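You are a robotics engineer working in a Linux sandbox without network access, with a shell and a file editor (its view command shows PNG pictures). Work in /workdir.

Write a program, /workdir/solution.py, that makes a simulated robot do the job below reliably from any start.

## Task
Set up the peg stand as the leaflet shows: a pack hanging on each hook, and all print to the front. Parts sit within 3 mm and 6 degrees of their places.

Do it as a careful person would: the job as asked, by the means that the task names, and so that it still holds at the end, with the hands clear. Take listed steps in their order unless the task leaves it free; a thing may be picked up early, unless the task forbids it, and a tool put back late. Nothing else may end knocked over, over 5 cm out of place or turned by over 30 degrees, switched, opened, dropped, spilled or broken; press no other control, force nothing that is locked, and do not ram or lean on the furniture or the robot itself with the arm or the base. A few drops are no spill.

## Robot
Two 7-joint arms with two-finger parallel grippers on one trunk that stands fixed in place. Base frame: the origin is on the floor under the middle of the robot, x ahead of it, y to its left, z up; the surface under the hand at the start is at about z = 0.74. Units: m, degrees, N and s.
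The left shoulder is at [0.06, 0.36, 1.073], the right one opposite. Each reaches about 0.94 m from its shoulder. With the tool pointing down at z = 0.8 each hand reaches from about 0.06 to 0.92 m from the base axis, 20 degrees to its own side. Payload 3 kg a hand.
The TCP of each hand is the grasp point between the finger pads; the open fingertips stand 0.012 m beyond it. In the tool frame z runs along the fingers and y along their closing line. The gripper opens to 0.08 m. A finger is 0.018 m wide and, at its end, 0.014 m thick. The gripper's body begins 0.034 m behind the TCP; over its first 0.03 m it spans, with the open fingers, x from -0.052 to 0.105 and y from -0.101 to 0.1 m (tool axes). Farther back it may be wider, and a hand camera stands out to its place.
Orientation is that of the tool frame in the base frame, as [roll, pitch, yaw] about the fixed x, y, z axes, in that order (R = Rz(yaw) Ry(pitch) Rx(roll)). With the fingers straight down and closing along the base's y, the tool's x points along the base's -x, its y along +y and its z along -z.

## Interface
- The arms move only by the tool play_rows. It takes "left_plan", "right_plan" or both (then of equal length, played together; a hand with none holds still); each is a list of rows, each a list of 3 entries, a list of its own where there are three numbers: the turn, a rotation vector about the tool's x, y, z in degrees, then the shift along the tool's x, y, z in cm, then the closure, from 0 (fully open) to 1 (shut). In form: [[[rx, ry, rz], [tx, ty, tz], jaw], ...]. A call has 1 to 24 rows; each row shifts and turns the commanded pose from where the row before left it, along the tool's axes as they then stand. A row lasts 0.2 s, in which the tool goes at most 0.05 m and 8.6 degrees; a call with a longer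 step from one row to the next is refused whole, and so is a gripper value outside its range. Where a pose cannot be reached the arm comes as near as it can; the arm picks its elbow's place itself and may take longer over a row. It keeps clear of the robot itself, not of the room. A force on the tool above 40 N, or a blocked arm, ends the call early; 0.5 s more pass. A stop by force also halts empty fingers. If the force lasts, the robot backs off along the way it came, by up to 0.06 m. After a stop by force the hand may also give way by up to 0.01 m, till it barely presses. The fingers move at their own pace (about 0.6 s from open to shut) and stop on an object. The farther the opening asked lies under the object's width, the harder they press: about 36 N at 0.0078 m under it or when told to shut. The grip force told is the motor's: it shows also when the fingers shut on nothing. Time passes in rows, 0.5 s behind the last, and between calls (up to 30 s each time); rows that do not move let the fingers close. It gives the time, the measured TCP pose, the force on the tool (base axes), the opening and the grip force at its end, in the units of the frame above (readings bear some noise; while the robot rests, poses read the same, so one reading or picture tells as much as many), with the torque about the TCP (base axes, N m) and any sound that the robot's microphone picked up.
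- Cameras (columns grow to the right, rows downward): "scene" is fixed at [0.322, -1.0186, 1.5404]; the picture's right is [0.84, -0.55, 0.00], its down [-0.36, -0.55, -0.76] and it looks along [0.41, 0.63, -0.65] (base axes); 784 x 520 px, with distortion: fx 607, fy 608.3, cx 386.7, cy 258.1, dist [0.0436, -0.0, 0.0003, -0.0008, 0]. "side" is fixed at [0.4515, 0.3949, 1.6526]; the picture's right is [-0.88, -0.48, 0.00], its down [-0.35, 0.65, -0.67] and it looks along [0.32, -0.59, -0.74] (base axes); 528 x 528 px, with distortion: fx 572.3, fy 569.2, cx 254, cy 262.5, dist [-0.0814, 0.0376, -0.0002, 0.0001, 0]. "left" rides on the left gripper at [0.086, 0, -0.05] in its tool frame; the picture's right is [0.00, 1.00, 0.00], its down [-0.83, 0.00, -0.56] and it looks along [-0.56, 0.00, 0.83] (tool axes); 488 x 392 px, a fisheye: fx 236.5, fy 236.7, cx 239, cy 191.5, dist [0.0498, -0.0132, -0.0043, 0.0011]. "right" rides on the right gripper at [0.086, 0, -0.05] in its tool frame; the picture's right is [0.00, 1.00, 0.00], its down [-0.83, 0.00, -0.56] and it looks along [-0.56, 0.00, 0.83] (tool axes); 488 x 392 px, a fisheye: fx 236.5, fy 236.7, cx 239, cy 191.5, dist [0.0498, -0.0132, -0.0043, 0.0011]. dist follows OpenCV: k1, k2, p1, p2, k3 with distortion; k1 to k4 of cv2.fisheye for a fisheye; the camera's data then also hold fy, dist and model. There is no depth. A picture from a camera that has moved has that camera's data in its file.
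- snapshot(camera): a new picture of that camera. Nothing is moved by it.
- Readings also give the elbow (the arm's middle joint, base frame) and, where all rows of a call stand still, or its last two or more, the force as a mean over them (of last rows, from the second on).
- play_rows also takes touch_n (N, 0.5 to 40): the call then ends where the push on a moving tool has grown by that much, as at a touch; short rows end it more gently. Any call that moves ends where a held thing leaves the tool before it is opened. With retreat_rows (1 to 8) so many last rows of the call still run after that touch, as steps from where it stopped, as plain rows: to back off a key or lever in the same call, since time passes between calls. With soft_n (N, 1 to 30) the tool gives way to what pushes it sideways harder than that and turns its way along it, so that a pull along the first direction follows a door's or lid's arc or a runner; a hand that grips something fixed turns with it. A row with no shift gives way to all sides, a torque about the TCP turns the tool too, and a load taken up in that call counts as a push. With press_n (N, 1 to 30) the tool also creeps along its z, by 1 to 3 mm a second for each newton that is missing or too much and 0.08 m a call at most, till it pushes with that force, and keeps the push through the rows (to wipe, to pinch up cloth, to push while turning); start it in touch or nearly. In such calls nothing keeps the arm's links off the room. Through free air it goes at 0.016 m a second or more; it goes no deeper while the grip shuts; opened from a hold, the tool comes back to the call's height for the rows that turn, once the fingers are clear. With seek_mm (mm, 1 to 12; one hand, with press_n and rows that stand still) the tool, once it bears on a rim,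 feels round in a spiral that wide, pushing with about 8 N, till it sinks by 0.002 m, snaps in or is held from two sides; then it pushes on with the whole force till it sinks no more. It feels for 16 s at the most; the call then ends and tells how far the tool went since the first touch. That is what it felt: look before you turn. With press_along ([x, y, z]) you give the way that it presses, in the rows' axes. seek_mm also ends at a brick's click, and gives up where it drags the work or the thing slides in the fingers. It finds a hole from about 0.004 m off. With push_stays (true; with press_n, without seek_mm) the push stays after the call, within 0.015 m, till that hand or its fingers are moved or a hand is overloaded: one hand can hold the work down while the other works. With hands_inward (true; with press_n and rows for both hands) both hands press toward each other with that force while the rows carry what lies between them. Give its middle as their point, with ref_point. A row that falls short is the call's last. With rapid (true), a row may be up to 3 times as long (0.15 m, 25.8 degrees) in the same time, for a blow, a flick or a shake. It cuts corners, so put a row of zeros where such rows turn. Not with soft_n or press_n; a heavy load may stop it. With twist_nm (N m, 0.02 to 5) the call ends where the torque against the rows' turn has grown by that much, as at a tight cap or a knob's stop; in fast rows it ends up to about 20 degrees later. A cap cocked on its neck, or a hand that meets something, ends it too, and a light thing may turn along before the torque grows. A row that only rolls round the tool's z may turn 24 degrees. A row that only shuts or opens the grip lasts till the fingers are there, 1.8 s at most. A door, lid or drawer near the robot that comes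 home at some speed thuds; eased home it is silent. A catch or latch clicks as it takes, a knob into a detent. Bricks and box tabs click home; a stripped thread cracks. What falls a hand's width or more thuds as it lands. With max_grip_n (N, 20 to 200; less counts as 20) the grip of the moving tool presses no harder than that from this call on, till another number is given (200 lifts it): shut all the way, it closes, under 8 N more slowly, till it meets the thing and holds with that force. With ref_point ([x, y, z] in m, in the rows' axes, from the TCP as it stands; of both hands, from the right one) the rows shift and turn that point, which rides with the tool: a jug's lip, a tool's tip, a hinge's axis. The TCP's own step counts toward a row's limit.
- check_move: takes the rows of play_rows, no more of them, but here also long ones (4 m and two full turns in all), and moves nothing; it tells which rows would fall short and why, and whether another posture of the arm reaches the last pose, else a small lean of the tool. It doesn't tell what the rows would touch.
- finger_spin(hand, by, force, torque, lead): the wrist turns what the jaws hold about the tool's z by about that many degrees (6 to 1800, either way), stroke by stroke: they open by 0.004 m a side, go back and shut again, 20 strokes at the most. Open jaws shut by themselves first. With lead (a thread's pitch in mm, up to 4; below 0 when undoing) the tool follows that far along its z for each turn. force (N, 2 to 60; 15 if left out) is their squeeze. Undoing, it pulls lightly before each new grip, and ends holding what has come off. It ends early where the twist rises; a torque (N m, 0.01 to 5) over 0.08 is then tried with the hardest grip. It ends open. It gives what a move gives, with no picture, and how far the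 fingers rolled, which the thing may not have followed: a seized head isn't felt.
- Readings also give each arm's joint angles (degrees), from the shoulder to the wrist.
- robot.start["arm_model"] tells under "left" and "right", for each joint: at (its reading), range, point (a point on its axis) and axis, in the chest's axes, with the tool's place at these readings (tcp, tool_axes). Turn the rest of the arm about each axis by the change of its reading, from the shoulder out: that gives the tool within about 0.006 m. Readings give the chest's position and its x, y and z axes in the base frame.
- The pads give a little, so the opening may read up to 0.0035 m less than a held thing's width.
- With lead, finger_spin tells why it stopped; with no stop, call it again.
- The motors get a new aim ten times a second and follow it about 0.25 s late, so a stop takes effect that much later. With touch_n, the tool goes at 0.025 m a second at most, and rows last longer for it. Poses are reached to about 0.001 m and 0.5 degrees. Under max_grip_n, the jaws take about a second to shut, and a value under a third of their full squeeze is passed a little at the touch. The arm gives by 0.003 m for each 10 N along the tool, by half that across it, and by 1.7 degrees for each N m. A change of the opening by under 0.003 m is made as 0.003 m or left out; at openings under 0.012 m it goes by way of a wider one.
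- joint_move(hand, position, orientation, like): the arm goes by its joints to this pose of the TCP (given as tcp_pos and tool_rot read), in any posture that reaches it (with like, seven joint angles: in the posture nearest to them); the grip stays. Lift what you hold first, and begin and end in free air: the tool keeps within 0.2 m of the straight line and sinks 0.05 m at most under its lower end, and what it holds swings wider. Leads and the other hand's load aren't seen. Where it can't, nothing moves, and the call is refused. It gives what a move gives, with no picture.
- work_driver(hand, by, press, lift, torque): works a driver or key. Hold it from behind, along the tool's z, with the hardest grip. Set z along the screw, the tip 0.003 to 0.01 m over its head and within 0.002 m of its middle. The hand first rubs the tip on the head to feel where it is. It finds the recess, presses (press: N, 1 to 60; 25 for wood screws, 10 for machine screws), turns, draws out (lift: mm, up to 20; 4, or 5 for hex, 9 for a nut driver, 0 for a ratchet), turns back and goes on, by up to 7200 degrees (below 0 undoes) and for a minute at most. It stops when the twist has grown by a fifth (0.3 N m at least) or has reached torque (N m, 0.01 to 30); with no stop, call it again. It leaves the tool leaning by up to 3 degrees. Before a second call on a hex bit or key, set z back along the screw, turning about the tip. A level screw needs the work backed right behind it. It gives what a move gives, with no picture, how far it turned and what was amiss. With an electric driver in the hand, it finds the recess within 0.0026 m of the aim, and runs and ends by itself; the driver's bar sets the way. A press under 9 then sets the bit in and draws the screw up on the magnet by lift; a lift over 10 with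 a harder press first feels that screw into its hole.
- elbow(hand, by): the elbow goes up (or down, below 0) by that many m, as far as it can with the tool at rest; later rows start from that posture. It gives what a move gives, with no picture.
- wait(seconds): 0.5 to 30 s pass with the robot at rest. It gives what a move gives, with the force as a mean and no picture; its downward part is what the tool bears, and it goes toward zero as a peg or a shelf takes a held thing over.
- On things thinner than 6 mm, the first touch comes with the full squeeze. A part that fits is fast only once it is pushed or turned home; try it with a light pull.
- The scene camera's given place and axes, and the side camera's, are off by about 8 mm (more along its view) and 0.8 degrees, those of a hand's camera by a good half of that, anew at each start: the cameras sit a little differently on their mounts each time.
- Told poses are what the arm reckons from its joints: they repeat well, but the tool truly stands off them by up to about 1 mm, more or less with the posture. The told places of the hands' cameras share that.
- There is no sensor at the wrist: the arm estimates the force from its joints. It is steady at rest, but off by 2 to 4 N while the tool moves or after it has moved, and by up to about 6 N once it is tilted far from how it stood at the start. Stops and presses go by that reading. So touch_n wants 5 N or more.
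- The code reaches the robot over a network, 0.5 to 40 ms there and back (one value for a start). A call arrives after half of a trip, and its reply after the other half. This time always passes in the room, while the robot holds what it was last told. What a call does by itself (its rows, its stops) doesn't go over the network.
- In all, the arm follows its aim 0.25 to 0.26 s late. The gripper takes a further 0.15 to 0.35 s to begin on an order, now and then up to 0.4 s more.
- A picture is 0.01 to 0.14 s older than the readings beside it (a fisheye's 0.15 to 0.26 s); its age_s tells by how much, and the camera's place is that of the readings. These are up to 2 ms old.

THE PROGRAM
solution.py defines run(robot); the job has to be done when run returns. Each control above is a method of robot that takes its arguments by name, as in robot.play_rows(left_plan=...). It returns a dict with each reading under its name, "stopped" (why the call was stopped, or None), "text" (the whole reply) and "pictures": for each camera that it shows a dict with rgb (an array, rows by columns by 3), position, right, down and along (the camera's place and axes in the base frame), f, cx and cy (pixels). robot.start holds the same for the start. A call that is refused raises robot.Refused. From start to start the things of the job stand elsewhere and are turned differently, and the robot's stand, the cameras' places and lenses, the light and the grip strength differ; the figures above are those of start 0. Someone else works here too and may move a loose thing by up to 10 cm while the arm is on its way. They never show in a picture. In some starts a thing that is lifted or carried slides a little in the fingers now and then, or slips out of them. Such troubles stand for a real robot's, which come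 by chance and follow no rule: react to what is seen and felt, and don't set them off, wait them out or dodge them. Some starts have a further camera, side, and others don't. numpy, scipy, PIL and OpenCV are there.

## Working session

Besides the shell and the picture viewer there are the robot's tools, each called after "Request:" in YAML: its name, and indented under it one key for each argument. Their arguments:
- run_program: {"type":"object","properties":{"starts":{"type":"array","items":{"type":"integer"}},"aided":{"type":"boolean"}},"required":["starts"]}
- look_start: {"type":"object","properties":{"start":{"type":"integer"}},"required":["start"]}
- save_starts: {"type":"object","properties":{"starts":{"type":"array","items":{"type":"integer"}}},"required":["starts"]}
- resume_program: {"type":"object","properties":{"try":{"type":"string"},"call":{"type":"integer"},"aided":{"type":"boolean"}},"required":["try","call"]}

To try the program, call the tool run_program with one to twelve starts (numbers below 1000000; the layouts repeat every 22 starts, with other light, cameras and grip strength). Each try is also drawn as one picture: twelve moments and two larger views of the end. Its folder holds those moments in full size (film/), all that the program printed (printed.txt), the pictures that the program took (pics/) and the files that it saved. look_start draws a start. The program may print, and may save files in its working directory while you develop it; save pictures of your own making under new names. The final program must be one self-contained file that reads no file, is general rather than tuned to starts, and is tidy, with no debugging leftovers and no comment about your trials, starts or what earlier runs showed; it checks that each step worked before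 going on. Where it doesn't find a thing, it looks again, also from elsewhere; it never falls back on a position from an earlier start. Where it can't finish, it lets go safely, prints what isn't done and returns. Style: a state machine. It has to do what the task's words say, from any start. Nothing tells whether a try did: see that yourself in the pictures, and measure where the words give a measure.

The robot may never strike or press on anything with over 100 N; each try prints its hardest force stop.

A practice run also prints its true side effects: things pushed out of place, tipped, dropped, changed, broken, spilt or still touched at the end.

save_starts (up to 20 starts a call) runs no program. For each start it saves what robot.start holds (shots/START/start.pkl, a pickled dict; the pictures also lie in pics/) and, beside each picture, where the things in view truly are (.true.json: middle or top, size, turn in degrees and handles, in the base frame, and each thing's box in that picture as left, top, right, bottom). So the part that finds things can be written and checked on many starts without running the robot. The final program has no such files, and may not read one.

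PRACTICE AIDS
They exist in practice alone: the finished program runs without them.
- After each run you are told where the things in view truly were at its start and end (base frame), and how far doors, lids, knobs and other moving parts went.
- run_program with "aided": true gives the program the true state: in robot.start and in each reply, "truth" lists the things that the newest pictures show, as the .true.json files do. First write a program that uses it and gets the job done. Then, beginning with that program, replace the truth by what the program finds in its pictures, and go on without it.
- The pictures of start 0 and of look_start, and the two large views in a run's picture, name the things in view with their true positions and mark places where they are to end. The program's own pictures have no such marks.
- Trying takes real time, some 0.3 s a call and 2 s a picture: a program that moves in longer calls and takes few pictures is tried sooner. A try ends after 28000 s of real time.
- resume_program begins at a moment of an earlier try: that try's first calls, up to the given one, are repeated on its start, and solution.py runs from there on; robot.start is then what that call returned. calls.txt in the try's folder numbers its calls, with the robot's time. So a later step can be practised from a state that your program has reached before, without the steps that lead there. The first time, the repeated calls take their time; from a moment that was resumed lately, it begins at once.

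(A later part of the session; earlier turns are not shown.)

```bash
cd /workdir && cat src/f_planner.py
```

```text
# ---------------------------------------------------------------- grasps

# pose: the hand in the thing's axes; width: of the thing there; opening: of the jaws before and after
Grasp = namedtuple("Grasp", "pose width opening cost")


def grasps_of(shape, closing, width, opening, spots, cost=0.0):
    """Grasps that close along an axis, from (TCP in mm, turn of the hand from above about that axis)."""
    first = Z if closing is not Z else -X
    pad = np.array(list(itertools.product(np.linspace(-8, 8, 9), (-1, 1), np.linspace(-9, 11.5, 11))))
    found = []
    for (place, angle), roll in itertools.product(spots, (1, -1)):
        way = -turn(closing * angle * DEG) @ first
        hand = pose(np.column_stack([np.cross(roll * closing, way), roll * closing, way]), np.array(place) * MM)
        touching = shape.blocks.contain(transform(hand, pad * [1, width / 2 - 0.3, 1] * MM)).mean()
        if touching > 0.04 and hand_boxes((width + 3) * MM).at(hand).clearance(shape.solid)[0] > 0.3 * MM:
            found.append(Grasp(hand, width * MM, opening * MM, cost + 1.2 * ramp(touching, 0.35, 0.04)))
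    return found


def leaning(x, y, z, degrees, back, axis):
    """A spot for grasps_of whose TCP lies so many mm short of the point x, y, z."""
    return np.array([x, y, z]) + back * turn(axis * degrees * DEG) @ Z, degrees


def cornered(height, degrees, axis):
    """A spot for grasps_of that puts the fingers' lowest corner at this height on the z axis."""
    corner = turn(axis * degrees * DEG) @ (FINGERTIP * Z - FINGER_HALF * np.sign(degrees) * np.cross(axis, Z))
    return height * Z + corner, degrees


def hook_grasps():
    tilts = (0, 10, -10, 20, -20, 30, -30, 40, -40, 50, -50, 60, -60)
    return (grasps_of(HOOK, Y, 20, 36, [cornered(8.8, tilt, Y) for tilt in tilts])
            + grasps_of(HOOK, X, 6.4, 24, [cornered(5.5, tilt, X) for tilt in tilts])
            + grasps_of(HOOK, Y, 20, 36, [leaning(0, 0, z, tilt, 7, Y) for z in (-12, 10)
                                          for tilt in (60, 90, -90, 120, 150, 180)], 0.3)
            + grasps_of(HOOK, X, 14, 30, [leaning(0, 0, -6, tilt, 5, X) for tilt in (60, -60, 90, -90, 120, -120)], 0.3))


def pack_grasps(shape):
    broad = [leaning(x * np.sign(tilt), 0, z, tilt, 7, Y) for tilt in (0, 7, -7, 15, -15, -22, 30, -30, -38, 45, -45, 60, -60, 90, -90)
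             for x, z in ((3, 74), (0, 71), (3, 60), (3, 42))]
    narrow = [leaning(0, -y * np.sign(tilt), z, tilt, 7, X) for tilt in (0, 22, -22, 45, -45, 65, -65, 90, -90)
              for y, z in ((0, 70), (10, 62), (10, 42))]
    return grasps_of(shape, Y, 46, 61, broad) + grasps_of(shape, X, 20, 40, narrow, 0.1)


def header_grasps():
    top = [((0, y, HEADER_HEIGHT - 6 + max(abs(tilt) - 22, 0) / 5), tilt)
           for y in (0, 25, -25, 50, -50, -70, 126, -126) for tilt in (0, 12, -12, 22, -22, 32, -32, 42, -42, 50)]
    ends = [((0, side * 130, 35), -side * tilt) for side in (1, -1) for tilt in (60, 90, 120)]
    bottom = [((0, y, 6), 180 + tilt) for y in (100, -100) for tilt in (0, 30, -30)]
    flat = [((side * 10.6, y, 35), 90 + 90 * side) for side in (1, -1) for y in (75, -75, 105, -105)]
    pinches = grasps_of(HEADER, X, 4, 30, top) + grasps_of(HEADER, X, 4, 30, ends + bottom, 0.5)
    faces_middle = [grasp.pose[1, 0] * grasp.pose[1, 3] > -0.05 for grasp in pinches]
    return ([grasp._replace(cost=grasp.cost + 8 * abs(grasp.pose[1, 3]) + (not seen)) for grasp, seen in zip(pinches, faces_middle)]
            + grasps_of(HEADER, Z, HEADER_HEIGHT, 80, flat))


def leant(hands, lean):
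    """Hand poses turned about their own TCP."""
    return pose(lean @ hands[..., :3, :3], hands[..., :3, 3])


# ---------------------------------------------------------------- planning

# way: the thing's poses from where it rests to where it is free; lean: how far the hand is askew to it
Site = namedtuple("Site", "kind way cost lean", defaults=[np.eye(3)])
Step = namedtuple("Step", "site arm grasp")

STAND_OFF = 0.06
SAFE_HEIGHT = TABLE_Z + 0.14
REGRASP_COST = 3.0


def crowding(gap, wanted, least):
    return np.where(gap > least, ramp(gap, wanted, 0) ** 2 + 5 * ramp(gap, least + 4 * MM, least) ** 2, np.inf)


def lifted(frame, *heights):
    return [frame] + [moved(frame, Z * height * MM) for height in heights]


def threading(hanging, depth=PACK_AHEAD):
    """A pack's poses from hanging that far in front of the bar, along the prong and over its tip."""
    rise = HANG_HEIGHT - HOLE_MIDDLE
    return [hanging] + [hanging @ shift(depth - ahead, 0, rise + up)
                        for ahead, up in ((depth, 0), (max(depth, 54), 0), (PRONG_REACH, 2.9), (PRONG_REACH + 14, 2.9))]


class Planner:
    """Chooses grasps, places to change them, paths and places to look from."""

    def __init__(self, scene, arms):
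        self.scene, self.arms = scene, arms
        self.grasps = {HOOK: hook_grasps(), HEADER: header_grasps()}
        self.grasps.update(dict.fromkeys(PACKS.values(), pack_grasps(PACKS["red"])))
        self.shunned = []

    # ---- sites

    def way_out(self, thing):
        slot = self.scene.hanging_slot(thing)
        if slot is None:
            return lifted(thing.pose, 36)
        depth = -(inverse(self.scene.frame.pose) @ thing.pose)[0, 3] / MM
        return [thing.pose] + threading(self.scene.pack_place(slot) @ shift(PACK_AHEAD - depth, 0, 0), depth)[1:]

    def goals(self, thing, slot):
        scene = self.scene
        if thing in scene.hooks:
            return [Site("bar", lifted(scene.hook_place(slot), 36), 0.0)]
        if thing in scene.packs:
            return [Site("prong", threading(scene.pack_place(slot)), 0.0)]
        return [Site("posts", lifted(scene.header_place() @ about(Y, -pitch), 22), 0.4 * pitch) for pitch in (0, 1, 2)]

    def origins(self, thing):
        """Where the thing is now. A hand that is short of reach or room may take it a little askew."""
        way = self.way_out(thing)
        if thing is self.scene.header:
            leans = [(thing.pose[:3, 1], angle) for angle in (3, 6, 9, 11, 13, 15) if thing.pose[2, 2] > 0.9]
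        else:
            leans = [(axis, 9) for axis in (X, Y) if thing.middle[2] < TABLE_Z + 0.06 and thing in self.scene.packs]
        return [Site("origin", way, 0.0)] + [Site("origin", way, 0.25 * angle, turn(side * axis * angle * DEG))
                                             for axis, angle in leans for side in (1, -1)]

    def free_spots(self, thing, count):
        """Roomy spots on the table, near the thing and the robot, and not near each other."""
        spots = self.scene.table.layers(np.zeros(1))[0, ::5, ::5].reshape(-1, 3)
        spots = spots[self.scene.table.margin(spots) > 0.085]
        solids = Boxes.join(other.solid for other in self.scene.known(thing))
        room = length(np.maximum(abs(solids.local(spots + 0.04 * Z)) - solids.halves[:, None], 0)).min(0)
        stretch = np.min([length(spots - arm.kinematics.shoulder) for arm in self.arms], axis=0)
        cost = (3 * ramp(room, 0.13, 0.03) + 2 * ramp(stretch, 0.66, 0.85) + 1.5 * length(spots - thing.middle)
                + ramp(self.scene.table.margin(spots), 0.14, 0.085) / 2)
        chosen = []
        for k in np.argsort(cost):
            if len(chosen) < count and all(length(spots[k] - spot) > 0.1 for spot, _ in chosen):
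                chosen.append((spots[k], cost[k]))
        return chosen

    def set_downs(self, thing, rests, count=3):
        scene, sites = self.scene, []
        for spot, cost in self.free_spots(thing, count):
            sites += [Site("table", lifted(place, 36), cost / 2)
                      for place in resting_poses(thing.shape, [spot], rests=rests, step=30)]
        if thing in scene.hooks and scene.rack.pose is not None:
            sites += [Site("rack", lifted(place, 36), 0.5) for place in scene.rack_places((-1, 0, 1))]
        solids = Boxes.join(other.solid for other in scene.known(thing) if other is not scene.rack)
        return [site for site in sites if thing.shape.solid.at(site.way[0]).clearance(solids)[0] > 0.015]

    def hand_overs(self, thing, upright):
        """Poses in the air over the table's near edge, between the arms."""
        near = self.scene.table.layers(np.zeros(1))[0, 0, 0, 0]
        turns = about(Z, [0]) if upright else np.array([
            about(Z, yaw) @ about(Y, pitch) @ about(X, roll)
            for yaw in (0, 90, 180, 270) for pitch, roll in [(p, 0) for p in range(0, 360, 45)] + [(0, r) for r in (45, 90, -45, -90)]])
        places = [(near + x, y, TABLE_Z + z) for x, y, z in ((0.12, 0.03, 0.12), (0.12, 0.1, 0.2), (0.1, 0.0, 0.3))]
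        poses = np.concatenate([moved(turns, place - transform(turns, thing.shape.middle[None])[:, 0]) for place in places])
        roomy = thing.shape.solid.at(poses).clearance(self.scene.obstacles(thing)) > 0.025
        return [Site("hand-over", [frame], 3 * (frame[2, 3] - TABLE_Z) + 0.5 * (1 - frame[2, 2])) for frame in poses[roomy]]

    # ---- costs

    def costs(self, arm, sites, grasps, obstacles):
        """For each site and grasp what speaks against it; infinite where it can't be done."""
        grips = np.array([grasp.pose for grasp in grasps])
        ways = np.array([[site.way[0], site.way[len(site.way) // 2], site.way[-1]] for site in sites])
        leans = np.array([site.lean for site in sites])
        hands = leant(ways[:, None] @ grips[None, :, None], leans[:, None, None]).reshape(-1, 3, 4, 4)
        hands = np.concatenate([hands, backed(hands[:, :1], STAND_OFF / 2), backed(hands[:, :1], STAND_OFF)], 1)
        which = np.tile(np.arange(len(grasps)), len(sites))
        tilt = np.arccos(np.clip(-hands[:, 0, 2, 2], -1, 1)) / DEG
        sight = unit(-np.array([0.086, 0, -0.05])) @ hands[:, 0, 2, :3].T
        cost = np.where(arm.kinematics.may_reach(hands).all(1) & (tilt < 66), 0.3 * (tilt / 45) ** 2 + 0.6 * (1 + sight), np.inf)
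        for opening in {grasp.opening for grasp in grasps}:
            for part, wanted, least, weight in ((finger_boxes(opening), 0.006, 0.5 * MM, 0.4), (HAND_BODY, 0.02, -2 * MM, 1.2)):
                live = np.nonzero(np.isfinite(cost) & (np.array([grasp.opening for grasp in grasps])[which] == opening))[0]
                gap = part.at(hands[live].reshape(-1, 4, 4)).clearance(obstacles, wanted)
                cost[live] += weight * crowding(gap.reshape(-1, 5).min(1), wanted, least)
        for k in (0, 2, 4):
            live = np.nonzero(np.isfinite(cost))[0]
            if len(live):
                joints, strain = arm.kinematics.solve(hands[live, k])
                gap = arm.kinematics.limbs(joints).clearance(obstacles)
                cost[live] += (strain + crowding(gap, 0.015, -4 * MM)) * (1 if k == 0 else 0.25)
        for shy_arm, hand in self.shunned:
            if shy_arm is arm:
                cost += 2 * ((length(hands[:, 0, :3, 3] - hand[:3, 3]) < 0.02) & (angle_between(hands[:, 0], hand) < 18))
        return cost.reshape(len(sites), -1) + np.array([site.cost for site in sites])[:, None]

    def can_put(self, arm, site):
        """Whether the held thing, as it now sits in the hand, can be put there."""
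        grasp = arm.grasp._replace(pose=inverse(arm.grip))
        return np.isfinite(self.costs(arm, [site], [grasp], self.scene.obstacles(arm.held))[0, 0])

    def shun(self, thing, step):
        """Make the hand poses of a failed step dearer, so that another way is tried."""
        if step.site.kind in ("origin", "hand-over"):
            self.shunned.append((step.arm, leant(step.site.way[0] @ step.grasp.pose, step.site.lean)))
        if step.site.kind != "origin" and thing.carrier:
            self.shunned.append((thing.carrier, thing.carrier.carrying(step.site.way[0])))

    @staticmethod
    def hands_clash(grasp, grasps):
        """Which grasps of the second hand would come too near a first hand with this grasp."""
        first = Boxes.join(hand_boxes(grasp.opening).at(backed(grasp.pose, back)) for back in (0, 0.03))
        poses = np.array([hand_boxes(other.opening).at(backed(other.pose, back)).poses for other in grasps for back in (0, 0.03)])
        gap = Boxes(poses, hand_boxes(0).halves).clearance(first).reshape(-1, 2).min(1)
        return np.where(gap > 0.005, ramp(gap, 0.03, 0), np.inf)

    # ---- the order of grasps

    def route(self, thing, goals):
        """The cheapest steps that bring a thing to one of the goals; each names the grasp taken there."""
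        carrier = thing.carrier
        grasps = list(self.grasps[thing.shape])
        obstacles = self.scene.obstacles(thing)
        if carrier:
            grasps.append(carrier.grasp._replace(pose=inverse(carrier.grip)))
        own = np.array([grasp.cost for grasp in grasps])
        fit = np.array([0.0 if self.suits_goal(thing, grasp) else np.inf for grasp in grasps])
        finish = {arm: self.costs(arm, goals, grasps, obstacles) + fit for arm in self.arms}
        if carrier:
            own[-1] = np.inf
            reached = {(carrier, len(grasps) - 1): (0.0, [])}
        else:
            origins = self.origins(thing)
            reached = {(arm, g): (costs.min() + own[g], [Step(origins[costs.argmin()], arm, grasps[g])])
                       for arm in self.arms for g, costs in enumerate(self.costs(arm, origins, grasps, obstacles).T)
                       if np.isfinite(costs.min())}
        stops, best = [], (np.inf, None)
        for depth in range(4):
            for (arm, g), (cost, steps) in reached.items():
                goal = finish[arm][:, g].argmin()
                if cost + finish[arm][goal, g] < best[0]:
                    best = cost + finish[arm][goal, g], steps + [Step(goals[goal], arm, None)]
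            if not reached or best[0] < min(cost for cost, _ in reached.values()) + REGRASP_COST + 2:
                break
            if depth < 2:
                sites = self.stops(thing, plain=depth == 0)
                if sites:
                    costs = {arm: self.costs(arm, sites, grasps, obstacles) for arm in self.arms}
                    stops += [(site, {arm: costs[arm][s] for arm in self.arms}) for s, site in enumerate(sites)]
            reached = self.extend(reached, stops, grasps, own)
        return best[1]

    def suits_goal(self, thing, grasp):
        """The header is only put in from a grip at its middle, which keeps it level."""
        return thing is not self.scene.header or abs(grasp.pose[1, 3]) < 0.08 and abs(grasp.pose[0, 1]) > 0.99

    def stops(self, thing, plain):
        """Where the grasp can be changed: the plain ways, or the further ones."""
        if thing in self.scene.packs:
            return self.set_downs(thing, thing.shape.rests[:1]) if plain else self.set_downs(thing, thing.shape.rests[1:], 1)
        if thing is self.scene.header:
            upright = abs(thing.pose[2, 2]) > 0.9
            return self.hand_overs(thing, upright) if plain or upright else []
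        return self.set_downs(thing, thing.shape.rests[2:], 1) if plain else self.hand_overs(thing, False)

    def extend(self, reached, stops, grasps, own):
        """All grasps that can be had by one more change, each with its cheapest steps."""
        further, clashes = {}, {}
        for site, costs in stops:
            arrivals = sorted(((cost + costs[arm][g], arm.side, g, arm, steps) for (arm, g), (cost, steps) in reached.items()
                               if np.isfinite(costs[arm][g])), key=lambda arrival: arrival[:3])
            for cost, _, g, arm, steps in arrivals[:12 if site.kind == "hand-over" else 1]:
                options = {taker: costs[taker] + own + cost + REGRASP_COST for taker in self.arms}
                if site.kind == "hand-over":
                    if g not in clashes:
                        clashes[g] = self.hands_clash(grasps[g], grasps)
                    options = {arm.other: options[arm.other] + clashes[g]}
                for taker, totals in options.items():
                    for h in np.nonzero(np.isfinite(totals))[0]:
                        if totals[h] < further.get((taker, h), (np.inf,))[0]:
                            further[taker, h] = totals[h], steps + [Step(site, taker, grasps[h])]
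        return further

    # ---- paths

    def moving_parts(self, arm):
        parts = [hand_boxes(arm.width)]
        return Boxes.join(parts + ([arm.held.shape.solid.at(arm.grip)] if arm.held else []))

    def surroundings(self, arm):
        return Boxes.join([self.scene.obstacles(arm.held), arm.other.solid])

    @staticmethod
    def corner_sets(start, goal, shoulder):
        """Lists of corners between two places: short and low ones first, then random ones."""
        sets = [[]]
        for rise, style in itertools.product((0, 0.03, 0.07, 0.12, 0.18, 0.25), range(5)):
            a, b = (np.r_[end[:2], max(start[2], goal[2]) + rise] for end in (start, goal))
            inward = [end + unit((shoulder - end) * [1, 1, 0]) * 0.06 * (style - 2) for end in (a, b)]
            sets.append([[a, b], [a, np.r_[a[0], b[1:]], b], [a, np.r_[b[0], a[1:]], b], inward, inward][style])
        sets.sort(key=lambda corners: length(np.diff([start] + corners + [goal], axis=0)).sum())
        random = np.random.default_rng(0)
        return sets + [[end + random.normal(size=3) * [0.07, 0.1, 0.07] + [-0.05, 0, 0.1] for end in (start, goal)]
                       for _ in range(120)]

    def path(self, arm, goal):
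        """Hand poses, close together, that lead to the goal clear of everything; None if there are none."""
        kinematics, start = arm.kinematics, arm.pose
        (end_joints,), _ = kinematics.solve(goal[None])
        parts, obstacles = self.moving_parts(arm), self.surroundings(arm)
        ends = parts.at(np.array([start, goal])).clearance(obstacles) - 2 * MM
        ends_turn = turn_vector(np.array([start, goal]) @ inverse(kinematics.forward(np.array([arm.joints, end_joints]))[0]))
        turning = max(angle_between(start, goal) * DEG, abs(end_joints - arm.joints)[6]) * 0.12
        for corners in self.corner_sets(start[:3, 3], goal[:3, 3], kinematics.shoulder):
            places = np.array([start[:3, 3]] + corners + [goal[:3, 3]])
            legs = length(np.diff(places, axis=0)) + 1e-6
            shares = legs * ([0] + [1] * (len(legs) - 2) + [0] if corners else [1])
            shares /= shares.sum()
            counts = np.ceil(np.maximum(legs, shares * turning) / 0.015).astype(int) * ((legs > MM) | (shares > 0))
            along = np.concatenate([k + np.arange(1, n + 1) / n for k, n in enumerate(counts) if n])
            points = np.column_stack([np.interp(along, range(len(places)), column) for column in places.T])
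            share = np.interp(along, range(len(places)), np.r_[0, np.cumsum(shares)])[:, None]
            seeds = arm.joints + share * (end_joints - arm.joints)
            hands = pose(turn(ends_turn[0] + share * (ends_turn[1] - ends_turn[0]))
                         @ kinematics.forward(seeds)[0][:, :3, :3], points)
            gone = np.interp(along, range(len(places)), np.r_[0, np.cumsum(np.maximum(legs, shares * turning))])
            need = np.minimum(0.018, np.minimum(ends[0] + 0.15 * gone, ends[1] + 0.15 * (gone[-1] - gone)))
            if (parts.at(hands).clearance(obstacles) < need).any() or not self.stays_over_table(arm, hands):
                continue
            joints, strain = kinematics.solve(hands, seeds)
            loose = np.minimum(gone, gone[-1] - gone) < 0.03
            if (np.isfinite(strain) | loose).all() and (
                    (kinematics.limbs(joints).clearance(self.scene.obstacles(arm.held)) > 0) | loose).all():
                stops = (along % 1 == 0) | (np.arange(len(along)) % 2 == 1)
                return list(hands[stops])
        return None

    def stays_over_table(self, arm, hands):
        if not arm.held:
            return True
        margins = self.scene.table.margin(transform(hands @ arm.grip, arm.held.shape.middle[None])[:, 0])
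        return margins.min() >= min(0.08, margins[0] - 0.01, margins[-1] - 0.01)

    # ---- places to look from

    def viewpoints(self, arm, points, distance, preference):
        """Hand poses that see these points, best first; preference costs the directions towards the camera."""
        middle = points.mean(0)
        turns = np.array([tool((0, 0, 0), yaw, tilt) for yaw in range(0, 360, 20) for tilt in (-30, -10, 10, 28)])
        cameras = turns @ arm.camera.mount
        hands = np.concatenate([moved(turns, middle - cameras[:, :3, 2] * distance * scale - cameras[:, :3, 3])
                                for scale in (1, 1.35)])
        eyes = (hands @ arm.camera.mount)[:, :3, 3]
        obstacles = self.surroundings(arm)
        cost = arm.kinematics.solve(hands)[1] + preference(unit(eyes - middle)) + length(eyes - middle) / distance
        cost += 0.8 * length(hands[:, :3, 3] - arm.pose[:3, 3]) + angle_between(hands, arm.pose) / 400
        cost[(self.moving_parts(arm).at(hands).clearance(obstacles) < 0.035) | (hands[:, 2, 3] < SAFE_HEIGHT)] = np.inf
        for k in np.nonzero(np.isfinite(cost))[0]:
            cost[k] += 3 * (obstacles.entry(eyes[k], points - eyes[k]) < 0.85).mean()
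        return [hands[k] for k in np.argsort(cost)[:6] if np.isfinite(cost[k])]
```

```bash
cd /workdir && cat src/g_skills.py src/h_main.py
```

```text
# ---------------------------------------------------------------- skills

PARKED = {"left": tool((0.42, 0.33, 1.10)), "right": tool((0.42, -0.5, 1.10))}
SURVEY_POSTS = {
    "right": [tool((0.55, -0.30, 1.07), 0, -5), tool((0.58, 0.07, 1.05), 15), tool((0.73, -0.13, 1.11), -70),
              tool((0.56, -0.63, 1.05), -5, -5), tool((0.74, -0.67, 1.09), 75)],
    "left": [tool((0.58, 0.08, 1.05), -15), tool((0.72, 0.21, 1.07), -75, 5), tool((0.68, -0.07, 1.07), 20)]}
GENTLE_GRIP, FULL_GRIP = 20, 200


class Skills:
    """The steps that the job is made of. Each checks itself and raises Trouble where it fails."""

    def __init__(self, robot):
        self.left, self.right = self.arms = Arm(robot, "left"), Arm(robot, "right")
        self.left.other, self.right.other = self.right, self.left
        self.scene = Scene()
        self.planner = Planner(self.scene, self.arms)

    # ---- getting about

    def try_travel(self, arm, goal):
        path = [goal] if self.scene.frame.pose is None else self.planner.path(arm, goal)
        if path:
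            arm.move(path, step=0.035, corners=False)
        return bool(path)

    def travel(self, arm, goal):
        if not self.try_travel(arm, goal):
            raise Trouble(f"the {arm.side} arm has no free path")

    def park(self, arm):
        if not arm.held and length(arm.pose[:3, 3] - PARKED[arm.side][:3, 3]) > 0.02:
            self.travel(arm, PARKED[arm.side])

    def withdraw(self, arm):
        """Bring the hand, with what it holds, out from among things."""
        if self.planner.moving_parts(arm).at(arm.pose).clearance(self.planner.surroundings(arm))[0] < 0.012:
            arm.feel(arm.carrying(np.array(self.planner.way_out(arm.held)[1:])) if arm.held
                     else [backed(arm.pose, STAND_OFF)], step=0.005, touch=15)

    # ---- looking

    def survey(self, offset):
        """Look over the whole table, calibrate the cameras on the frame, and find all things."""
        scene, views = self.scene, {}
        for arm in (self.right, self.left):
            self.park(arm.other)
            views[arm] = [arm.look() for post in SURVEY_POSTS[arm.side] if self.try_travel(arm, moved(post, offset))]
        every = views[self.right] + views[self.left]
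        if scene.frame.pose is None:
            scene.table = Table(every)
            if not scene.find(scene.frame, views[self.right]):
                return
            scene.frame.pose = scene.settled(scene.frame)
            scene.measure({scene.frame: spread_of(10, 0.6, 0.2, 5)}, views[self.right], 8, calibrate=True)
            scene.measure({scene.frame: spread_of(0.3, 0.3, 0.05, 0.1)}, views[self.left], 8, calibrate=True)
        scene.update(every)

    def view_of(self, arm, points, distance, preference):
        """A picture of some points from the best place that can be reached, as a list of one or none."""
        hands = self.planner.viewpoints(arm, points, distance, preference)
        return [arm.look()] if any(self.try_travel(arm, hand) for hand in hands) else []

    def look_around(self, points, distance, count):
        """Pictures of some points from different sides, by the nearer of the free hands."""
        middle = points.mean(0)
        arm = min(self.arms, key=lambda arm: length(middle - arm.kinematics.shoulder) + bool(arm.held))
        self.park(arm.other)
        views = []

        def preference(ways):
            taken = [unit(view.frame[:3, 3] - middle) for view in views]
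            return 3 * abs(ways[:, 2] - 0.75) + sum(2.5 * ramp(ways @ way, 0.5, 1) for way in taken)

        for _ in range(count):
            views += self.view_of(arm, points, distance, preference)
        return views

    def side_view(self, arm):
        """A hand sees the header that it holds edge-on, so the other hand looks at its face."""
        header = arm.held
        if header is not self.scene.header:
            return []
        return self.view_of(arm.other, transform(header.pose, header.shape.corners), 0.27,
                            lambda ways: 4 * ramp(-ways @ header.pose[:3, 0], 0.9, 0.2) + 4 * ramp(ways[:, 2], 0.5, 0.2))

    def inspect(self, arm, views=(), base=None):
        """Measure how the held thing sits in the hand, and with it the thing that it is to go on."""
        scene, thing, views = self.scene, arm.held, [arm.look(), *views]
        if not (scene.follow(thing, views, arm.slack) or scene.follow(thing, views, 4 * arm.slack)):
            raise Trouble(f"the {thing.name} can't be made out in the hand")
        if base:
            scene.measure({thing: arm.slack, base: SURE}, views)
        arm.hold(thing)

    def align(self, arm, base, relative, views=()):
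        """Bring the held thing to a pose that is given in the axes of another thing."""
        for _ in range(3):
            self.inspect(arm, views, base)
            goal = base.pose @ relative
            close = is_near(arm.held, goal, 3, 3)
            arm.move([arm.carrying(goal)])
            if close:
                return
            views = [arm.other.look() for _ in views]
        raise Trouble(f"the {arm.held.name} keeps moving in the hand")

    # ---- taking

    def grasp(self, thing, step):
        """Come round a thing, looking again on the way, and shut the fingers on it."""
        arm, grasp, planned = step.arm, step.grasp, thing.pose
        giver_views = [thing.carrier.look()] if thing.carrier else []

        def hand():
            return leant(thing.pose @ grasp.pose, step.site.lean)

        def look_again():
            if not self.scene.follow(thing, [arm.look()] + giver_views, thing.carrier.slack if thing.carrier else STILL):
                if not thing.carrier:
                    thing.lose()
                raise Trouble(f"the {thing.name} is not where it was")
            if thing.carrier:
                thing.carrier.hold(thing)
            if not is_near(thing, planned, 10, 10):
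                raise Trouble(f"the {thing.name} has moved")

        arm.grasp = grasp
        arm.jaws(grasp.opening)
        self.travel(arm, backed(hand(), STAND_OFF))
        for here, there in ((STAND_OFF, 0.025), (0.025, 0)):
            look_again()
            arm.move([backed(hand(), here)])
            if arm.feel([backed(hand(), there)], step=0.005) and length(arm.pose[:3, 3] - hand()[:3, 3]) > 3 * MM:
                raise Trouble(f"the fingers met something on the way to the {thing.name}")
        look_again()
        arm.push([hand()])
        askew = angle_between(step.site.lean, np.eye(3)) > 1
        delicate = thing in self.scene.packs or grasp.width > 0.06 or askew
        arm.jaws(0, max_grip_n=GENTLE_GRIP if delicate else FULL_GRIP)
        if not max(grasp.width - 5 * MM, 0.6 * MM) < arm.width < grasp.width + 4 * MM:
            arm.jaws(grasp.opening)
            raise Trouble(f"the fingers didn't get hold of the {thing.name}")
        arm.hold(thing)

    def pick(self, thing, step):
        arm = step.arm
        self.park(arm.other)
        self.grasp(thing, step)
        start = arm.aim
        way = [moved(start, place[:3, 3] - thing.pose[:3, 3]) for place in self.planner.way_out(thing)[1:]]
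        if arm.feel(way, step=0.004, touch=14):
            arm.feel([start])
            arm.let_go()
            raise Trouble(f"the {thing.name} is stuck")
        thing.pose = arm.clamped(thing.pose)
        if thing is self.scene.header and arm.grasp.width < 0.06:
            arm.hold(thing)
            arm.jaws(0, max_grip_n=FULL_GRIP)
        arm.hold(thing)
        self.inspect(arm)

    def hand_over(self, thing, step):
        giver, taker = thing.carrier, step.arm
        self.park(taker)
        self.travel(giver, giver.carrying(step.site.way[0]))
        self.inspect(giver, self.side_view(giver))
        if not is_near(thing, step.site.way[0], 8, 5):
            raise Trouble(f"the {thing.name} has slid in the fingers")
        self.grasp(thing, step)
        self.release(giver)
        self.inspect(taker)

    # ---- putting

    def release(self, arm):
        arm.let_go()
        arm.feel([backed(arm.aim, STAND_OFF)], step=0.005, touch=15)

    def put(self, thing, site):
        """Bring the held thing to a site, let go there and draw back."""
        arm, scene = thing.carrier, self.scene
        base = scene.rack if site.kind == "rack" else scene.frame
        way, grip = inverse(base.pose) @ np.array(site.way), arm.grip
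        self.park(arm.other)
        self.travel(arm, arm.carrying(site.way[-1]))
        views = self.side_view(arm)
        self.inspect(arm, views)
        if length(arm.grip[:3, 3] - grip[:3, 3]) > 2 * MM or angle_between(arm.grip, grip) > 3:
            if not self.planner.can_put(arm, site):
                raise Trouble(f"the {thing.name} has slid in the fingers")
        if site.kind == "table":
            self.set_down(arm, site.way)
        elif site.kind == "prong":
            self.hang_pack(arm, way)
        elif site.kind == "posts":
            self.insert_header(arm, way, views)
        else:
            self.seat_hook(arm, base, way)
        self.release(arm)
        return arm

    def set_down(self, arm, way):
        arm.move([arm.carrying(way[-1]), arm.carrying(moved(way[0], 12 * MM * Z))])
        arm.feel([arm.carrying(moved(way[0], -1.5 * MM * Z))], step=0.002, touch=6)
        if arm.held.pose[2, 3] - way[0][2, 3] > 5 * MM:
            raise Trouble(f"the {arm.held.name} came down on something")

    def seat_hook(self, arm, base, way):
        """Hook the longer front plate over the edge first, draw it up to the edge, then go down."""
        hook, seat, correction = arm.held, way[0], np.zeros(3)
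        studs = iter([1.3, -2.6, 3.8, -5])

        def place(x, height):
            return seat @ shift(*correction + [x, 0, height])

        def lower(x, height):
            return arm.feel([arm.carrying(base.pose @ place(x, height))], step=0.002, touch=6)

        for _ in range(5):
            self.align(arm, base, place(-1.5, 34))
            if not lower(-1.5, 22):
                self.align(arm, base, place(0.2, 22))
                lower(0.2, -1.5)
            height = (inverse(base.pose @ seat) @ hook.pose)[2, 3] / MM
            if height < 2.5:
                return
            correction += [-1.2, 0, 0] if height > 22 else [0.8, 0, 0] if height > 12 else [0, next(studs, 0), 0]
            arm.push([moved(arm.aim, (34 - height) * MM * Z)])
        raise Trouble("the hook doesn't go down on its seat")

    def hang_pack(self, arm, way):
        frame = self.scene.frame
        self.align(arm, frame, way[-1])
        if arm.feel(arm.carrying(frame.pose @ way[-2:0:-1]), step=0.005):
            raise Trouble(f"the {arm.held.name} caught on the hook")
        self.align(arm, frame, way[1])
        arm.feel([arm.carrying(frame.pose @ way[0])], step=0.002)

    def insert_header(self, arm, way, views):
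        frame, header = self.scene.frame, arm.held
        self.align(arm, frame, way[-1], views)
        arm.feel([arm.carrying(frame.pose @ moved(way[0], -1.0 * MM * Z))], step=0.002, touch=6)
        if (inverse(frame.pose @ way[0]) @ header.pose)[2, 3] > 3 * MM:
            raise Trouble("the header doesn't go into its slots")

    def lay_aside(self, arm):
        """Put the held thing on a free spot of the table, as it is held, and let go."""
        thing = arm.held
        self.withdraw(arm)
        for spot, _ in self.planner.free_spots(thing, 4):
            lowest = self.planner.moving_parts(arm).at(arm.pose).lowest()
            hand = moved(arm.pose, spot - np.r_[thing.middle[:2], lowest])
            if self.try_travel(arm, moved(hand, 0.03 * Z)):
                arm.feel([hand], step=0.003)
                return self.release(arm)
        arm.feel([moved(arm.pose, (TABLE_Z - arm.pose[2, 3]) * Z)])
        return self.release(arm)

    def check(self, thing, arm):
        """See where a thing is that the hand has just let go of."""
        scene, views = self.scene, [arm.look()] + ([arm.other.look()] if thing is self.scene.header else [])
        if not scene.follow(thing, views, FREE):
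            thing.lose()
            raise Trouble(f"the {thing.name} didn't stay where it was put")
        if scene.is_over_frame(thing):
            scene.measure({thing: FREE, scene.frame: SURE}, views)

    def examine(self, things, distance, count):
        """Measure things again from several sides."""
        scene = self.scene
        views = self.look_around(np.concatenate([transform(thing.pose, thing.shape.corners[::3]) for thing in things]),
                                 distance, count)
        if views:
            scene.measure({scene.frame: 3 * SURE}, views, 6)
            for thing in things:
                if not scene.follow(thing, views, FREE) and scene.is_missing(thing, views):
                    thing.lose()
            scene.measure({thing: FREE / 3 for thing in things if thing.pose is not None} | {scene.frame: SURE}, views, 3)
        return bool(views)

    def search(self, thing, radius):
        """Look for a lost thing round the place where it was last."""
        middle = transform(thing.last_pose, thing.shape.middle[None])[0] * [1, 1, 0] + (TABLE_Z + 0.03) * Z
        ring = radius * np.array([X, -X, Y, -Y, 0 * Z])
        views = self.look_around(middle + ring, 0.15 + 1.2 * radius, 3)
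        if views:
            self.scene.update(views)


# ---------------------------------------------------------------- the state machine

State = Enum("State", "SURVEY CHOOSE SEARCH PLAN PICK HAND_OVER PUT CHECK REVIEW RECOVER GIVE_UP FINISH DONE")
Task = namedtuple("Task", "thing slot")

SURVEY_OFFSETS = np.array([[0, 0, 0], [-0.05, 0.06, 0.02], [0.02, -0.06, 0.03], [-0.09, 0, 0]])
SEARCH_RADII = (0.09, 0.18)
MOST_TROUBLES = 12
MOST_PLANS = 40


class Job:
    """Runs the skills in the leaflet's order. Each handler returns the next state."""

    def __init__(self, robot):
        self.robot = robot
        self.skills = Skills(robot)
        self.scene, self.planner = self.skills.scene, self.skills.planner
        self.task = self.step = self.putter = None
        self.counts = Counter()

    def run(self, state=State.SURVEY):
        while state is not State.DONE:
            try:
                state = getattr(self, state.name.lower())()
            except (Trouble, self.robot.Refused) as trouble:
                print(f"{state.name}: {trouble}")
                state = self.after_trouble(state)

    def after_trouble(self, state):
        if state in (State.PICK, State.HAND_OVER, State.PUT):
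            self.planner.shun(self.task.thing, self.step)
        if state is State.FINISH:
            return State.DONE
        if state is State.GIVE_UP:
            return State.FINISH
        return State.RECOVER if self.count("trouble") <= MOST_TROUBLES else State.GIVE_UP

    def count(self, what):
        """How often this has now happened in the present task."""
        self.counts[what, self.task] += 1
        return self.counts[what, self.task]

    def open_tasks(self):
        """What is not in its place: the hooks from the right, the packs from the left, the header."""
        scene, tasks = self.scene, []
        hung = [is_near(pack, scene.pack_place(slot), 3, 6) and not pack.carrier for slot, pack in enumerate(scene.packs)]
        spare = [hook for hook in scene.hooks if hook not in map(scene.hook_in, range(3))]
        for slot in (2, 1, 0):
            if not scene.hook_in(slot) and all(scene.hanging_slot(pack) != slot for pack in scene.known()):
                spare.sort(key=lambda hook: -1 if hook.carrier else np.inf if hook.pose is None
                           else length(hook.middle - scene.hook_place(slot)[:3, 3]))
                tasks.append(Task(spare.pop(0), slot))
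        tasks += [Task(pack, slot) for slot, pack in enumerate(scene.packs) if not hung[slot]]
        if scene.header.carrier or not is_near(scene.header, scene.header_place(), 3, 6):
            tasks.append(Task(scene.header, None))
        return tasks

    # ---- states

    def survey(self):
        done = self.count("survey") - 1
        if done == len(SURVEY_OFFSETS):
            return State.GIVE_UP
        self.skills.survey(SURVEY_OFFSETS[done])
        return State.SURVEY if self.scene.frame.pose is None else State.CHOOSE

    def choose(self):
        if self.scene.frame.pose is None:
            return State.SURVEY
        tasks = self.open_tasks()
        if not tasks:
            return State.REVIEW
        self.task = next((task for task in tasks if task.thing.carrier), tasks[0])
        return State.SEARCH if self.task.thing.pose is None or not self.task.thing.carrier and self.newly_lost() else State.PLAN

    def newly_lost(self):
        return [thing for thing in self.scene.things
                if thing.pose is None and thing.last_pose is not None and self.counts[thing] < len(SEARCH_RADII)]

    def search(self):
        for thing in self.newly_lost():
            self.counts[thing] += 1
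            self.skills.search(thing, SEARCH_RADII[self.counts[thing] - 1])
            if thing.pose is not None:
                self.counts[thing] = 0
            return State.CHOOSE
        return State.SURVEY

    def plan(self):
        if self.count("plan") > MOST_PLANS:
            return State.GIVE_UP
        thing = self.task.thing
        steps = self.planner.route(thing, self.planner.goals(*self.task))
        if not steps:
            raise Trouble(f"there is no way to put the {thing.name} in its place")
        self.step = steps[0]
        return {"origin": State.PICK, "hand-over": State.HAND_OVER}.get(self.step.site.kind, State.PUT)

    def pick(self):
        self.skills.pick(self.task.thing, self.step)
        return State.PLAN

    def hand_over(self):
        self.skills.hand_over(self.task.thing, self.step)
        return State.PLAN

    def put(self):
        self.putter = self.skills.put(self.task.thing, self.step.site)
        return State.CHECK

    def check(self):
        thing = self.task.thing
        self.skills.check(thing, self.putter)
        if self.step.grasp is None and thing in [task.thing for task in self.open_tasks()]:
            self.skills.examine([thing], 0.18, 2)
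        return State.CHOOSE

    def review(self):
        if not self.skills.examine([part for part in self.scene.parts if part.pose is not None], 0.27, 2):
            raise Trouble("there is no place to look at the stand from")
        return State.CHOOSE if self.open_tasks() else State.FINISH

    def recover(self):
        for arm in self.skills.arms:
            if self.scene.frame.pose is not None:
                self.skills.withdraw(arm)
        thing = self.task and self.task.thing
        if thing and thing.carrier:
            self.skills.inspect(thing.carrier)
        elif thing and thing.pose is not None:
            self.skills.examine([thing], 0.2, 2)
        return State.CHOOSE

    def give_up(self):
        for arm in self.skills.arms:
            if arm.held:
                self.skills.lay_aside(arm)
        return State.FINISH

    def finish(self):
        if self.scene.frame.pose is None:
            print("Not done: the frame was not found.")
        elif self.open_tasks():
            print("Not in place:", ", ".join(task.thing.name for task in self.open_tasks()))
        else:
            print("The stand is set up.")
        for arm in self.skills.arms:
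            self.skills.park(arm)
        return State.DONE


def run(robot):
    Job(robot).run()
```

```bash
cd /workdir && cat src/z_dev.py tools.py build.sh
```

```text
# ================================================================ development only
import pickle, time, copy, base64, zlib, traceback, sys, io
np.set_printoptions(precision=1, suppress=True, linewidth=220)
DEV = dict(log=None, t=0.0, n=0, calls=0, truth=[], job=None, cpu=time.process_time())
PACKCOL = {'pack of hair pins': 'red', 'pack of hair ties': 'blue', 'pack of hair clips': 'yellow'}
def log(*a):
    print('%6.1f #%d' % (DEV['t'], DEV['calls']), *a, file=DEV['log']); DEV['log'].flush()
def perr(T, U):
    return np.r_[(T[:3, 3] - U[:3, 3]) * 1e3, np.degrees(turn_vector(T @ inverse(U)))].round(1)
def pstr(T):
    return 'None' if T is None else '(%.4f %.4f %.4f)' % tuple(T[:3, 3]) + str(Rotation.from_matrix(T[:3, :3]).as_euler('xyz', degrees=True).round(1))
CENTRE = {FRAME: ('peg stand frame', (-40, 0, 108)), HOOK: ('display hook', (-30, 0, -5)), HEADER: ('header board', (0, 0, 35))}
CENTRE.update({PACKS[c]: (n, (0, 0, 53)) for n, c in PACKCOL.items()})
def vs_truth(thing):
    if thing.pose is None or thing.shape not in CENTRE: return ''
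    name, c = CENTRE[thing.shape]; mine = (thing.pose @ shift(*c))[:3, 3]
    ts = [t for t in DEV['truth'] if t['name'] == name]
    if not ts: return ''
    t = min(ts, key=lambda t: length(mine - t['centre']))
    return 'ERR %s yaw %.1f tilt %.1f/%s' % (((mine - t['centre']) * 1e3).round(1), (heading(thing.pose) - t['yaw'] - 90 + 180) % 360 - 180, np.degrees(np.arccos(np.clip(thing.pose[2, 2], -1, 1))), t.get('tilt'))
class Spy:
    def __init__(s, robot): s.r = robot; s.start = robot.start; s.Refused = robot.Refused
    def play_rows(s, **k):
        r = s.r.play_rows(**k); DEV['t'] = r['t']; DEV['calls'] += 1
        side = 'left' if 'left_plan' in k else 'right'
        snd = [l for l in r['text'].split('\n') if 'sound' in l or 'thud' in l or 'heard' in l]
        if r['stopped'] or snd: log('   STOP', side, (r['stopped'] or '')[:130], 'F', r[side + '_contact_force'], snd)
        return r
    def snapshot(s, **k):
        r = s.r.snapshot(**k); DEV['calls'] += 1; DEV['truth'] = r.get('truth') or []
        return r
def wrap(cls, name, after):
    f = getattr(cls, name)
    def g(*a, **k):
        r = f(*a, **k); after(r, *a, **k); return r
    setattr(cls, name, g)
def _look(v, arm):
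    DEV['n'] += 1; v.n = DEV['n']; sc = DEV['job'].scene
    pickle.dump(dict(rgb=v.rgb, hand=v.hand, parts=tuple(v.robot_parts), side=arm.side, w=arm.width, mount_error=arm.camera.mount_error, wood=arm.camera.wood, told=arm.camera.told_mount,
                     focal=arm.camera.focal, centre=arm.camera.centre, bend=arm.camera.bend, truth=DEV['truth'], poses=[t.pose for t in sc.things], held=[bool(t.carrier) for t in sc.things],
                     grasp=arm.grasp and tuple(arm.grasp), margins=None if sc.table is None else (sc.table.margins * 200).astype(np.uint8)), open('v%03d.pkl' % v.n, 'wb'))
wrap(Arm, 'look', _look)
wrap(View, '__init__', lambda r, s, c, rgb, *a: setattr(s, 'rgb', rgb))
_pol = Scene._polish
def _polish(s, thing, ev, *a):
    r = _pol(s, thing, ev, *a); DEV.setdefault('merits', []).append(round(r.merit, 2)); return r
Scene._polish = _polish
def merits(): return DEV.pop('merits', [])
_follow = Scene.follow
def follow(s, thing, views, spread):
    b = thing.pose; r = _follow(s, thing, views, spread)
    log('   follow', thing.name, [v.n for v in views], r, merits(), 'moved', perr(thing.pose, b), vs_truth(thing)); return r
Scene.follow = follow
_measure = Scene.measure
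def measure(s, priors, views, *a, **k):
    b = {t: t.pose for t in priors}; r = _measure(s, priors, views, *a, **k)
    for t in priors: log('   measure', t.name, [v.n for v in views], 'met %.2f' % r[t], 'moved', perr(t.pose, b[t]), vs_truth(t))
    return r
Scene.measure = measure
wrap(Scene, 'find', lambda r, s, t, v: log('   find', t.name, [x.n for x in v], merits(), pstr(t.pose), vs_truth(t)))
wrap(Thing, 'lose', lambda r, t: log('   LOST', t.name, pstr(t.last_pose)))
wrap(Arm, 'jaws', lambda r, a, w, **k: log('   jaws', a.side, w, k, '->', a.width, 'F', a.force))
def _feel(r, a, hands, *x, **k): log('   feel', a.side, r, 'left', perr(a.pose, hands[-1]), 'F', a.force)
wrap(Arm, 'feel', _feel)
def _move(r, a, hands, *x, **k):
    e = perr(a.pose, hands[-1])
    if len(hands) > 2 or length(e[:3]) > 1.5: log('   move', a.side, len(hands), pstr(hands[-1]), e, 'q', np.degrees(a.joints).round().astype(int))
wrap(Arm, 'move', _move)
def gdesc(g):
    T = g.pose; return '%s%s from%s cam%s' % ('xyz'[abs(T[:3, 1]).argmax()], (T[:3, 3] * 1e3).round().astype(int), (-T[:3, 2] * 100).round().astype(int), (T[:3, 0] * 10).round().astype(int))
wrap(Planner, 'route', lambda r, *a: log('   route', 'NONE' if r is None else ' | '.join(
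    '%s %s %s %s' % (s.site.kind, pstr(s.site.way[0]) if s.site.kind in ('table', 'hand-over') else 'lean%d' % round(angle_between(s.site.lean, np.eye(3))), s.arm.side, gdesc(s.grasp) if s.grasp else '') for s in r)))
SHAPES = dict(FRAME=FRAME, RACK=RACK, HOLDER=HOLDER, HOOK=HOOK, HEADER=HEADER, LEAFLET=LEAFLET, **PACKS)
class P(pickle.Pickler):
    def persistent_id(s, o):
        if isinstance(o, Spy): return 'robot'
        if isinstance(o, Shape): return [k for k, v in SHAPES.items() if v is o][0]
        if isinstance(o, np.ndarray) and o.size > 50000 and o.dtype != np.uint8: return 'big'
        if isinstance(o, type) and o.__name__ in globals() and globals()[o.__name__] is o: return 'class:' + o.__name__
def save_state(job, name):
    g, t = job.planner.grasps, job.scene.table; job.planner.grasps = None
    if t: t.small = np.rint(t.margins * 1000).clip(0, 255).astype(np.uint8)
    f = io.BytesIO(); P(f).dump((job, DEV['n'])); job.planner.grasps = g
    open('state_%04d_%s.bin' % (DEV['calls'], name), 'wb').write(zlib.compress(f.getvalue()))
def load_state(blob, robot):
    class U(pickle.Unpickler):
        def persistent_load(s, k): return robot if k == 'robot' else None if k == 'big' else globals()[k[6:]] if k.startswith('class:') else SHAPES[k]
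    job, DEV['n'] = U(io.BytesIO(zlib.decompress(blob))).load()
    job.planner.grasps = Planner(job.scene, job.skills.arms).grasps
    t = job.scene.table; t.margins = t.small / 1000.
    t.grid = np.stack(np.meshgrid([TABLE_Z], np.arange(0.2, 1.4, t.CELL), np.arange(-1.2, 0.8, t.CELL), indexing="ij"), -1)[..., [1, 2, 0]]
    for a in job.skills.arms:
        c = a.camera; c.rays = c._rays(); c.usable = (c.rays[..., 2] > math.cos(60 * DEG)) & ((c.rays @ c.told_mount[2, :3]) > 0.26)
    return job
def spy_state(name):
    f = getattr(Job, name)
    def g(job):
        log(name.upper(), job.task and (job.task.thing.name, job.task.slot), 'cpu %.0f' % (time.process_time() - DEV['cpu']))
        if name in ('choose', 'plan', 'recover'): save_state(job, name)
        if name == 'plan' and DEV.get('at_plan'): DEV['at_plan'](job)
        try: return f(job)
        except Trouble as e: log('TROUBLE', e); raise
    setattr(Job, name, g)
for st in State:
    if st is not State.DONE: spy_state(st.name.lower())
RESUME = None
def run(robot):
    DEV['log'] = open('log.txt', 'w'); spy = Spy(robot)
    try:
        if RESUME:
            job = DEV['job'] = load_state(base64.b64decode(RESUME[0]), spy); DEV['calls'] = RESUME[2]
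            job.run(State[RESUME[1].upper()])
        else:
            job = DEV['job'] = Job(spy); job.run()
        sc = job.scene
        log('END', [(t.name, perr(t.pose, p)) for t, p in [(sc.packs[k], sc.pack_place(k)) for k in range(3)] + [(sc.header, sc.header_place())] if t.pose is not None])
    except Exception:
        log(traceback.format_exc()); print(traceback.format_exc()[-600:])
import os; os.environ["OMP_NUM_THREADS"]=os.environ["OPENBLAS_NUM_THREADS"]="1"
import pickle, json, numpy as np, cv2, glob, os
def start(n): return pickle.load(open(f'/workdir/shots/{n}/start.pkl','rb'))
def truth(n):
    th={}
    out=[]
    for f in sorted(glob.glob(f'/workdir/shots/{n}/pics/*.true.json')):
        for t in json.load(open(f))['things']:
            k=(t['name'],tuple(t['centre']))
            if k not in th: th[k]=t
    return sorted(th.values(),key=lambda t:(t['name'],t['centre'][1]))
def save(name,rgb): cv2.imwrite(f'/workdir/tmp/{name}.png',np.ascontiguousarray(rgb[...,::-1]) if rgb.ndim==3 else rgb)
def grid(ims,cols):
    h=max(i.shape[0] for i in ims); w=max(i.shape[1] for i in ims)
    rows=(len(ims)+cols-1)//cols
    o=np.zeros((rows*h,cols*w,3),np.uint8)
    for k,i in enumerate(ims):
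        if i.ndim==2: i=np.dstack([i]*3)
        o[k//cols*h:k//cols*h+i.shape[0],k%cols*w:k%cols*w+i.shape[1]]=i
    return o
import sys; sys.path.insert(0,'/workdir/src')
from x_base import Cam, rv, Rz, Ry, Rx, tool
def shot(run,name,st='*'): return pickle.load(open(sorted(glob.glob(f'/workdir/runs/{run:03d}_start{st}/'))[0]+name+'.pkl','rb'))
def virt(c,target,span,size=600,up=(0,0,1)):
    """pinhole view from camera c towards target covering span metres at the target"""
    d=np.array(target)-c.p; D=np.linalg.norm(d); z=d/D
    x=np.cross(z,up); x/=np.linalg.norm(x); y=np.cross(z,x)
    f=size*D/span
    v=Cam(dict(position=c.p,right=x,down=y,along=z,f=f,cx=size/2-.5,cy=size/2-.5))
    uu,vv=np.meshgrid(np.arange(size),np.arange(size))
    m=c.proj(c.p+v.ray(np.dstack([uu,vv]))).astype(np.float32)
    v.rgb=cv2.remap(c.rgb,m[...,0],m[...,1],cv2.INTER_CUBIC)
    return v
def gam(im,g=0.7): return (255*(im/255.)**g).astype(np.uint8)
def draw_boxes(im,v,B,col=(0,255,0)):
    import itertools
    for T,h in zip(*B):
        for a in range(3):
            for u,w in itertools.product((-1,1),repeat=2):
                p=np.zeros((8,3)); p[:,a]=np.linspace(-1,1,8); p[:,(a+1)%3]=u; p[:,(a+2)%3]=w
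                P=(p*h)@T[:3,:3].T+T[:3,3]
                if not v.fish and ((P-v.p)@v.R[:,2]).min()<0.01: continue
                cv2.polylines(im,[(np.clip(v.proj(P),-3000,3000)*16).astype(np.int32)],False,col,1,cv2.LINE_AA,4)
    return im
PACKCOL={'pack of hair pins':'red','pack of hair ties':'blue','pack of hair clips':'yellow'}
def true_things(tr):
    import sol as S
    out=[]
    for t in tr:
        n=t['name']; T=S.moved(S.about(S.Z,t['yaw']+90),np.array(t['centre']))
        if n=='peg stand frame': out.append(('frame',S.FRAME,T@S.shift(40,0,-108)))
        elif n=='display hook': out.append(('hook',S.HOOK,T@S.shift(30,0,5)))
        elif n=='header board': out+= [('header',S.HEADER,T@S.shift(0,0,-35))]
        elif n=='leaflet': out.append(('leaflet',S.LEAFLET,T@S.shift(-96.5,0,-133)))
        elif n in PACKCOL: out.append((PACKCOL[n],S.PACKS[PACKCOL[n]],T@S.shift(0,0,-53)))
    return out
def all_truth(run,st,names):
    th={}
    for v in names:
        for t in shot(run,v,st)['truth']: th[(t['name'],tuple(t['centre']))]=t
    return list(th.values())
def mkview(s,cam):
    import sol as S
    return S.View(cam,s['pic']['rgb'],S.pose(s['R'],s['p']),S.finger_boxes(s['w']).at(S.pose(s['R'],s['p'])))
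def vcam(view):
    c=view.camera; F=view.frame
    return Cam(dict(rgb=view.image.clip(0,255).astype(np.uint8),position=F[:3,3],right=F[:3,0],down=F[:3,1],along=F[:3,2],f=c.focal[0],fy=c.focal[1],cx=c.centre[0],cy=c.centre[1],dist=c.bend,model='fisheye'))
def show(view,things,target=None,span=.2,size=400,g=.7):
    c=vcam(view); v=c if target is None else virt(c,target,span,size); im=gam(v.rgb,g).copy()
    for t in things:
        if t.pose is not None: draw_boxes(im,v,t.solid)
    return im
def perr(T,U):
    import sol as S
    return np.r_[(T[:3,3]-U[:3,3])*1e3,np.degrees(S.turn_vector(T@S.inverse(U)))].round(1)
np.set_printoptions(precision=2,suppress=True,linewidth=200)
#!/bin/sh
# build.sh [dev [extra.py ...] | final | resume STATEFILE [extra.py ...]]
cd /workdir; cat src/[a-h]_*.py > sol.py
m=$1; [ -n "$1" ] && shift
if [ "$m" = dev ]; then cat sol.py src/z_dev.py "$@" > solution.py
elif [ "$m" = resume ]; then f=$1; shift; cat sol.py src/z_dev.py "$@" > solution.py
  python3 -c "
import base64,sys,os
f='$f'; _,n,st=os.path.basename(f)[:-4].split('_',2)
print('RESUME = (%r, %r, %d)'%(base64.b64encode(open(f,'rb').read()).decode(),st,int(n)))" >> solution.py
elif [ "$m" = final ]; then cp sol.py solution.py; fi
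```

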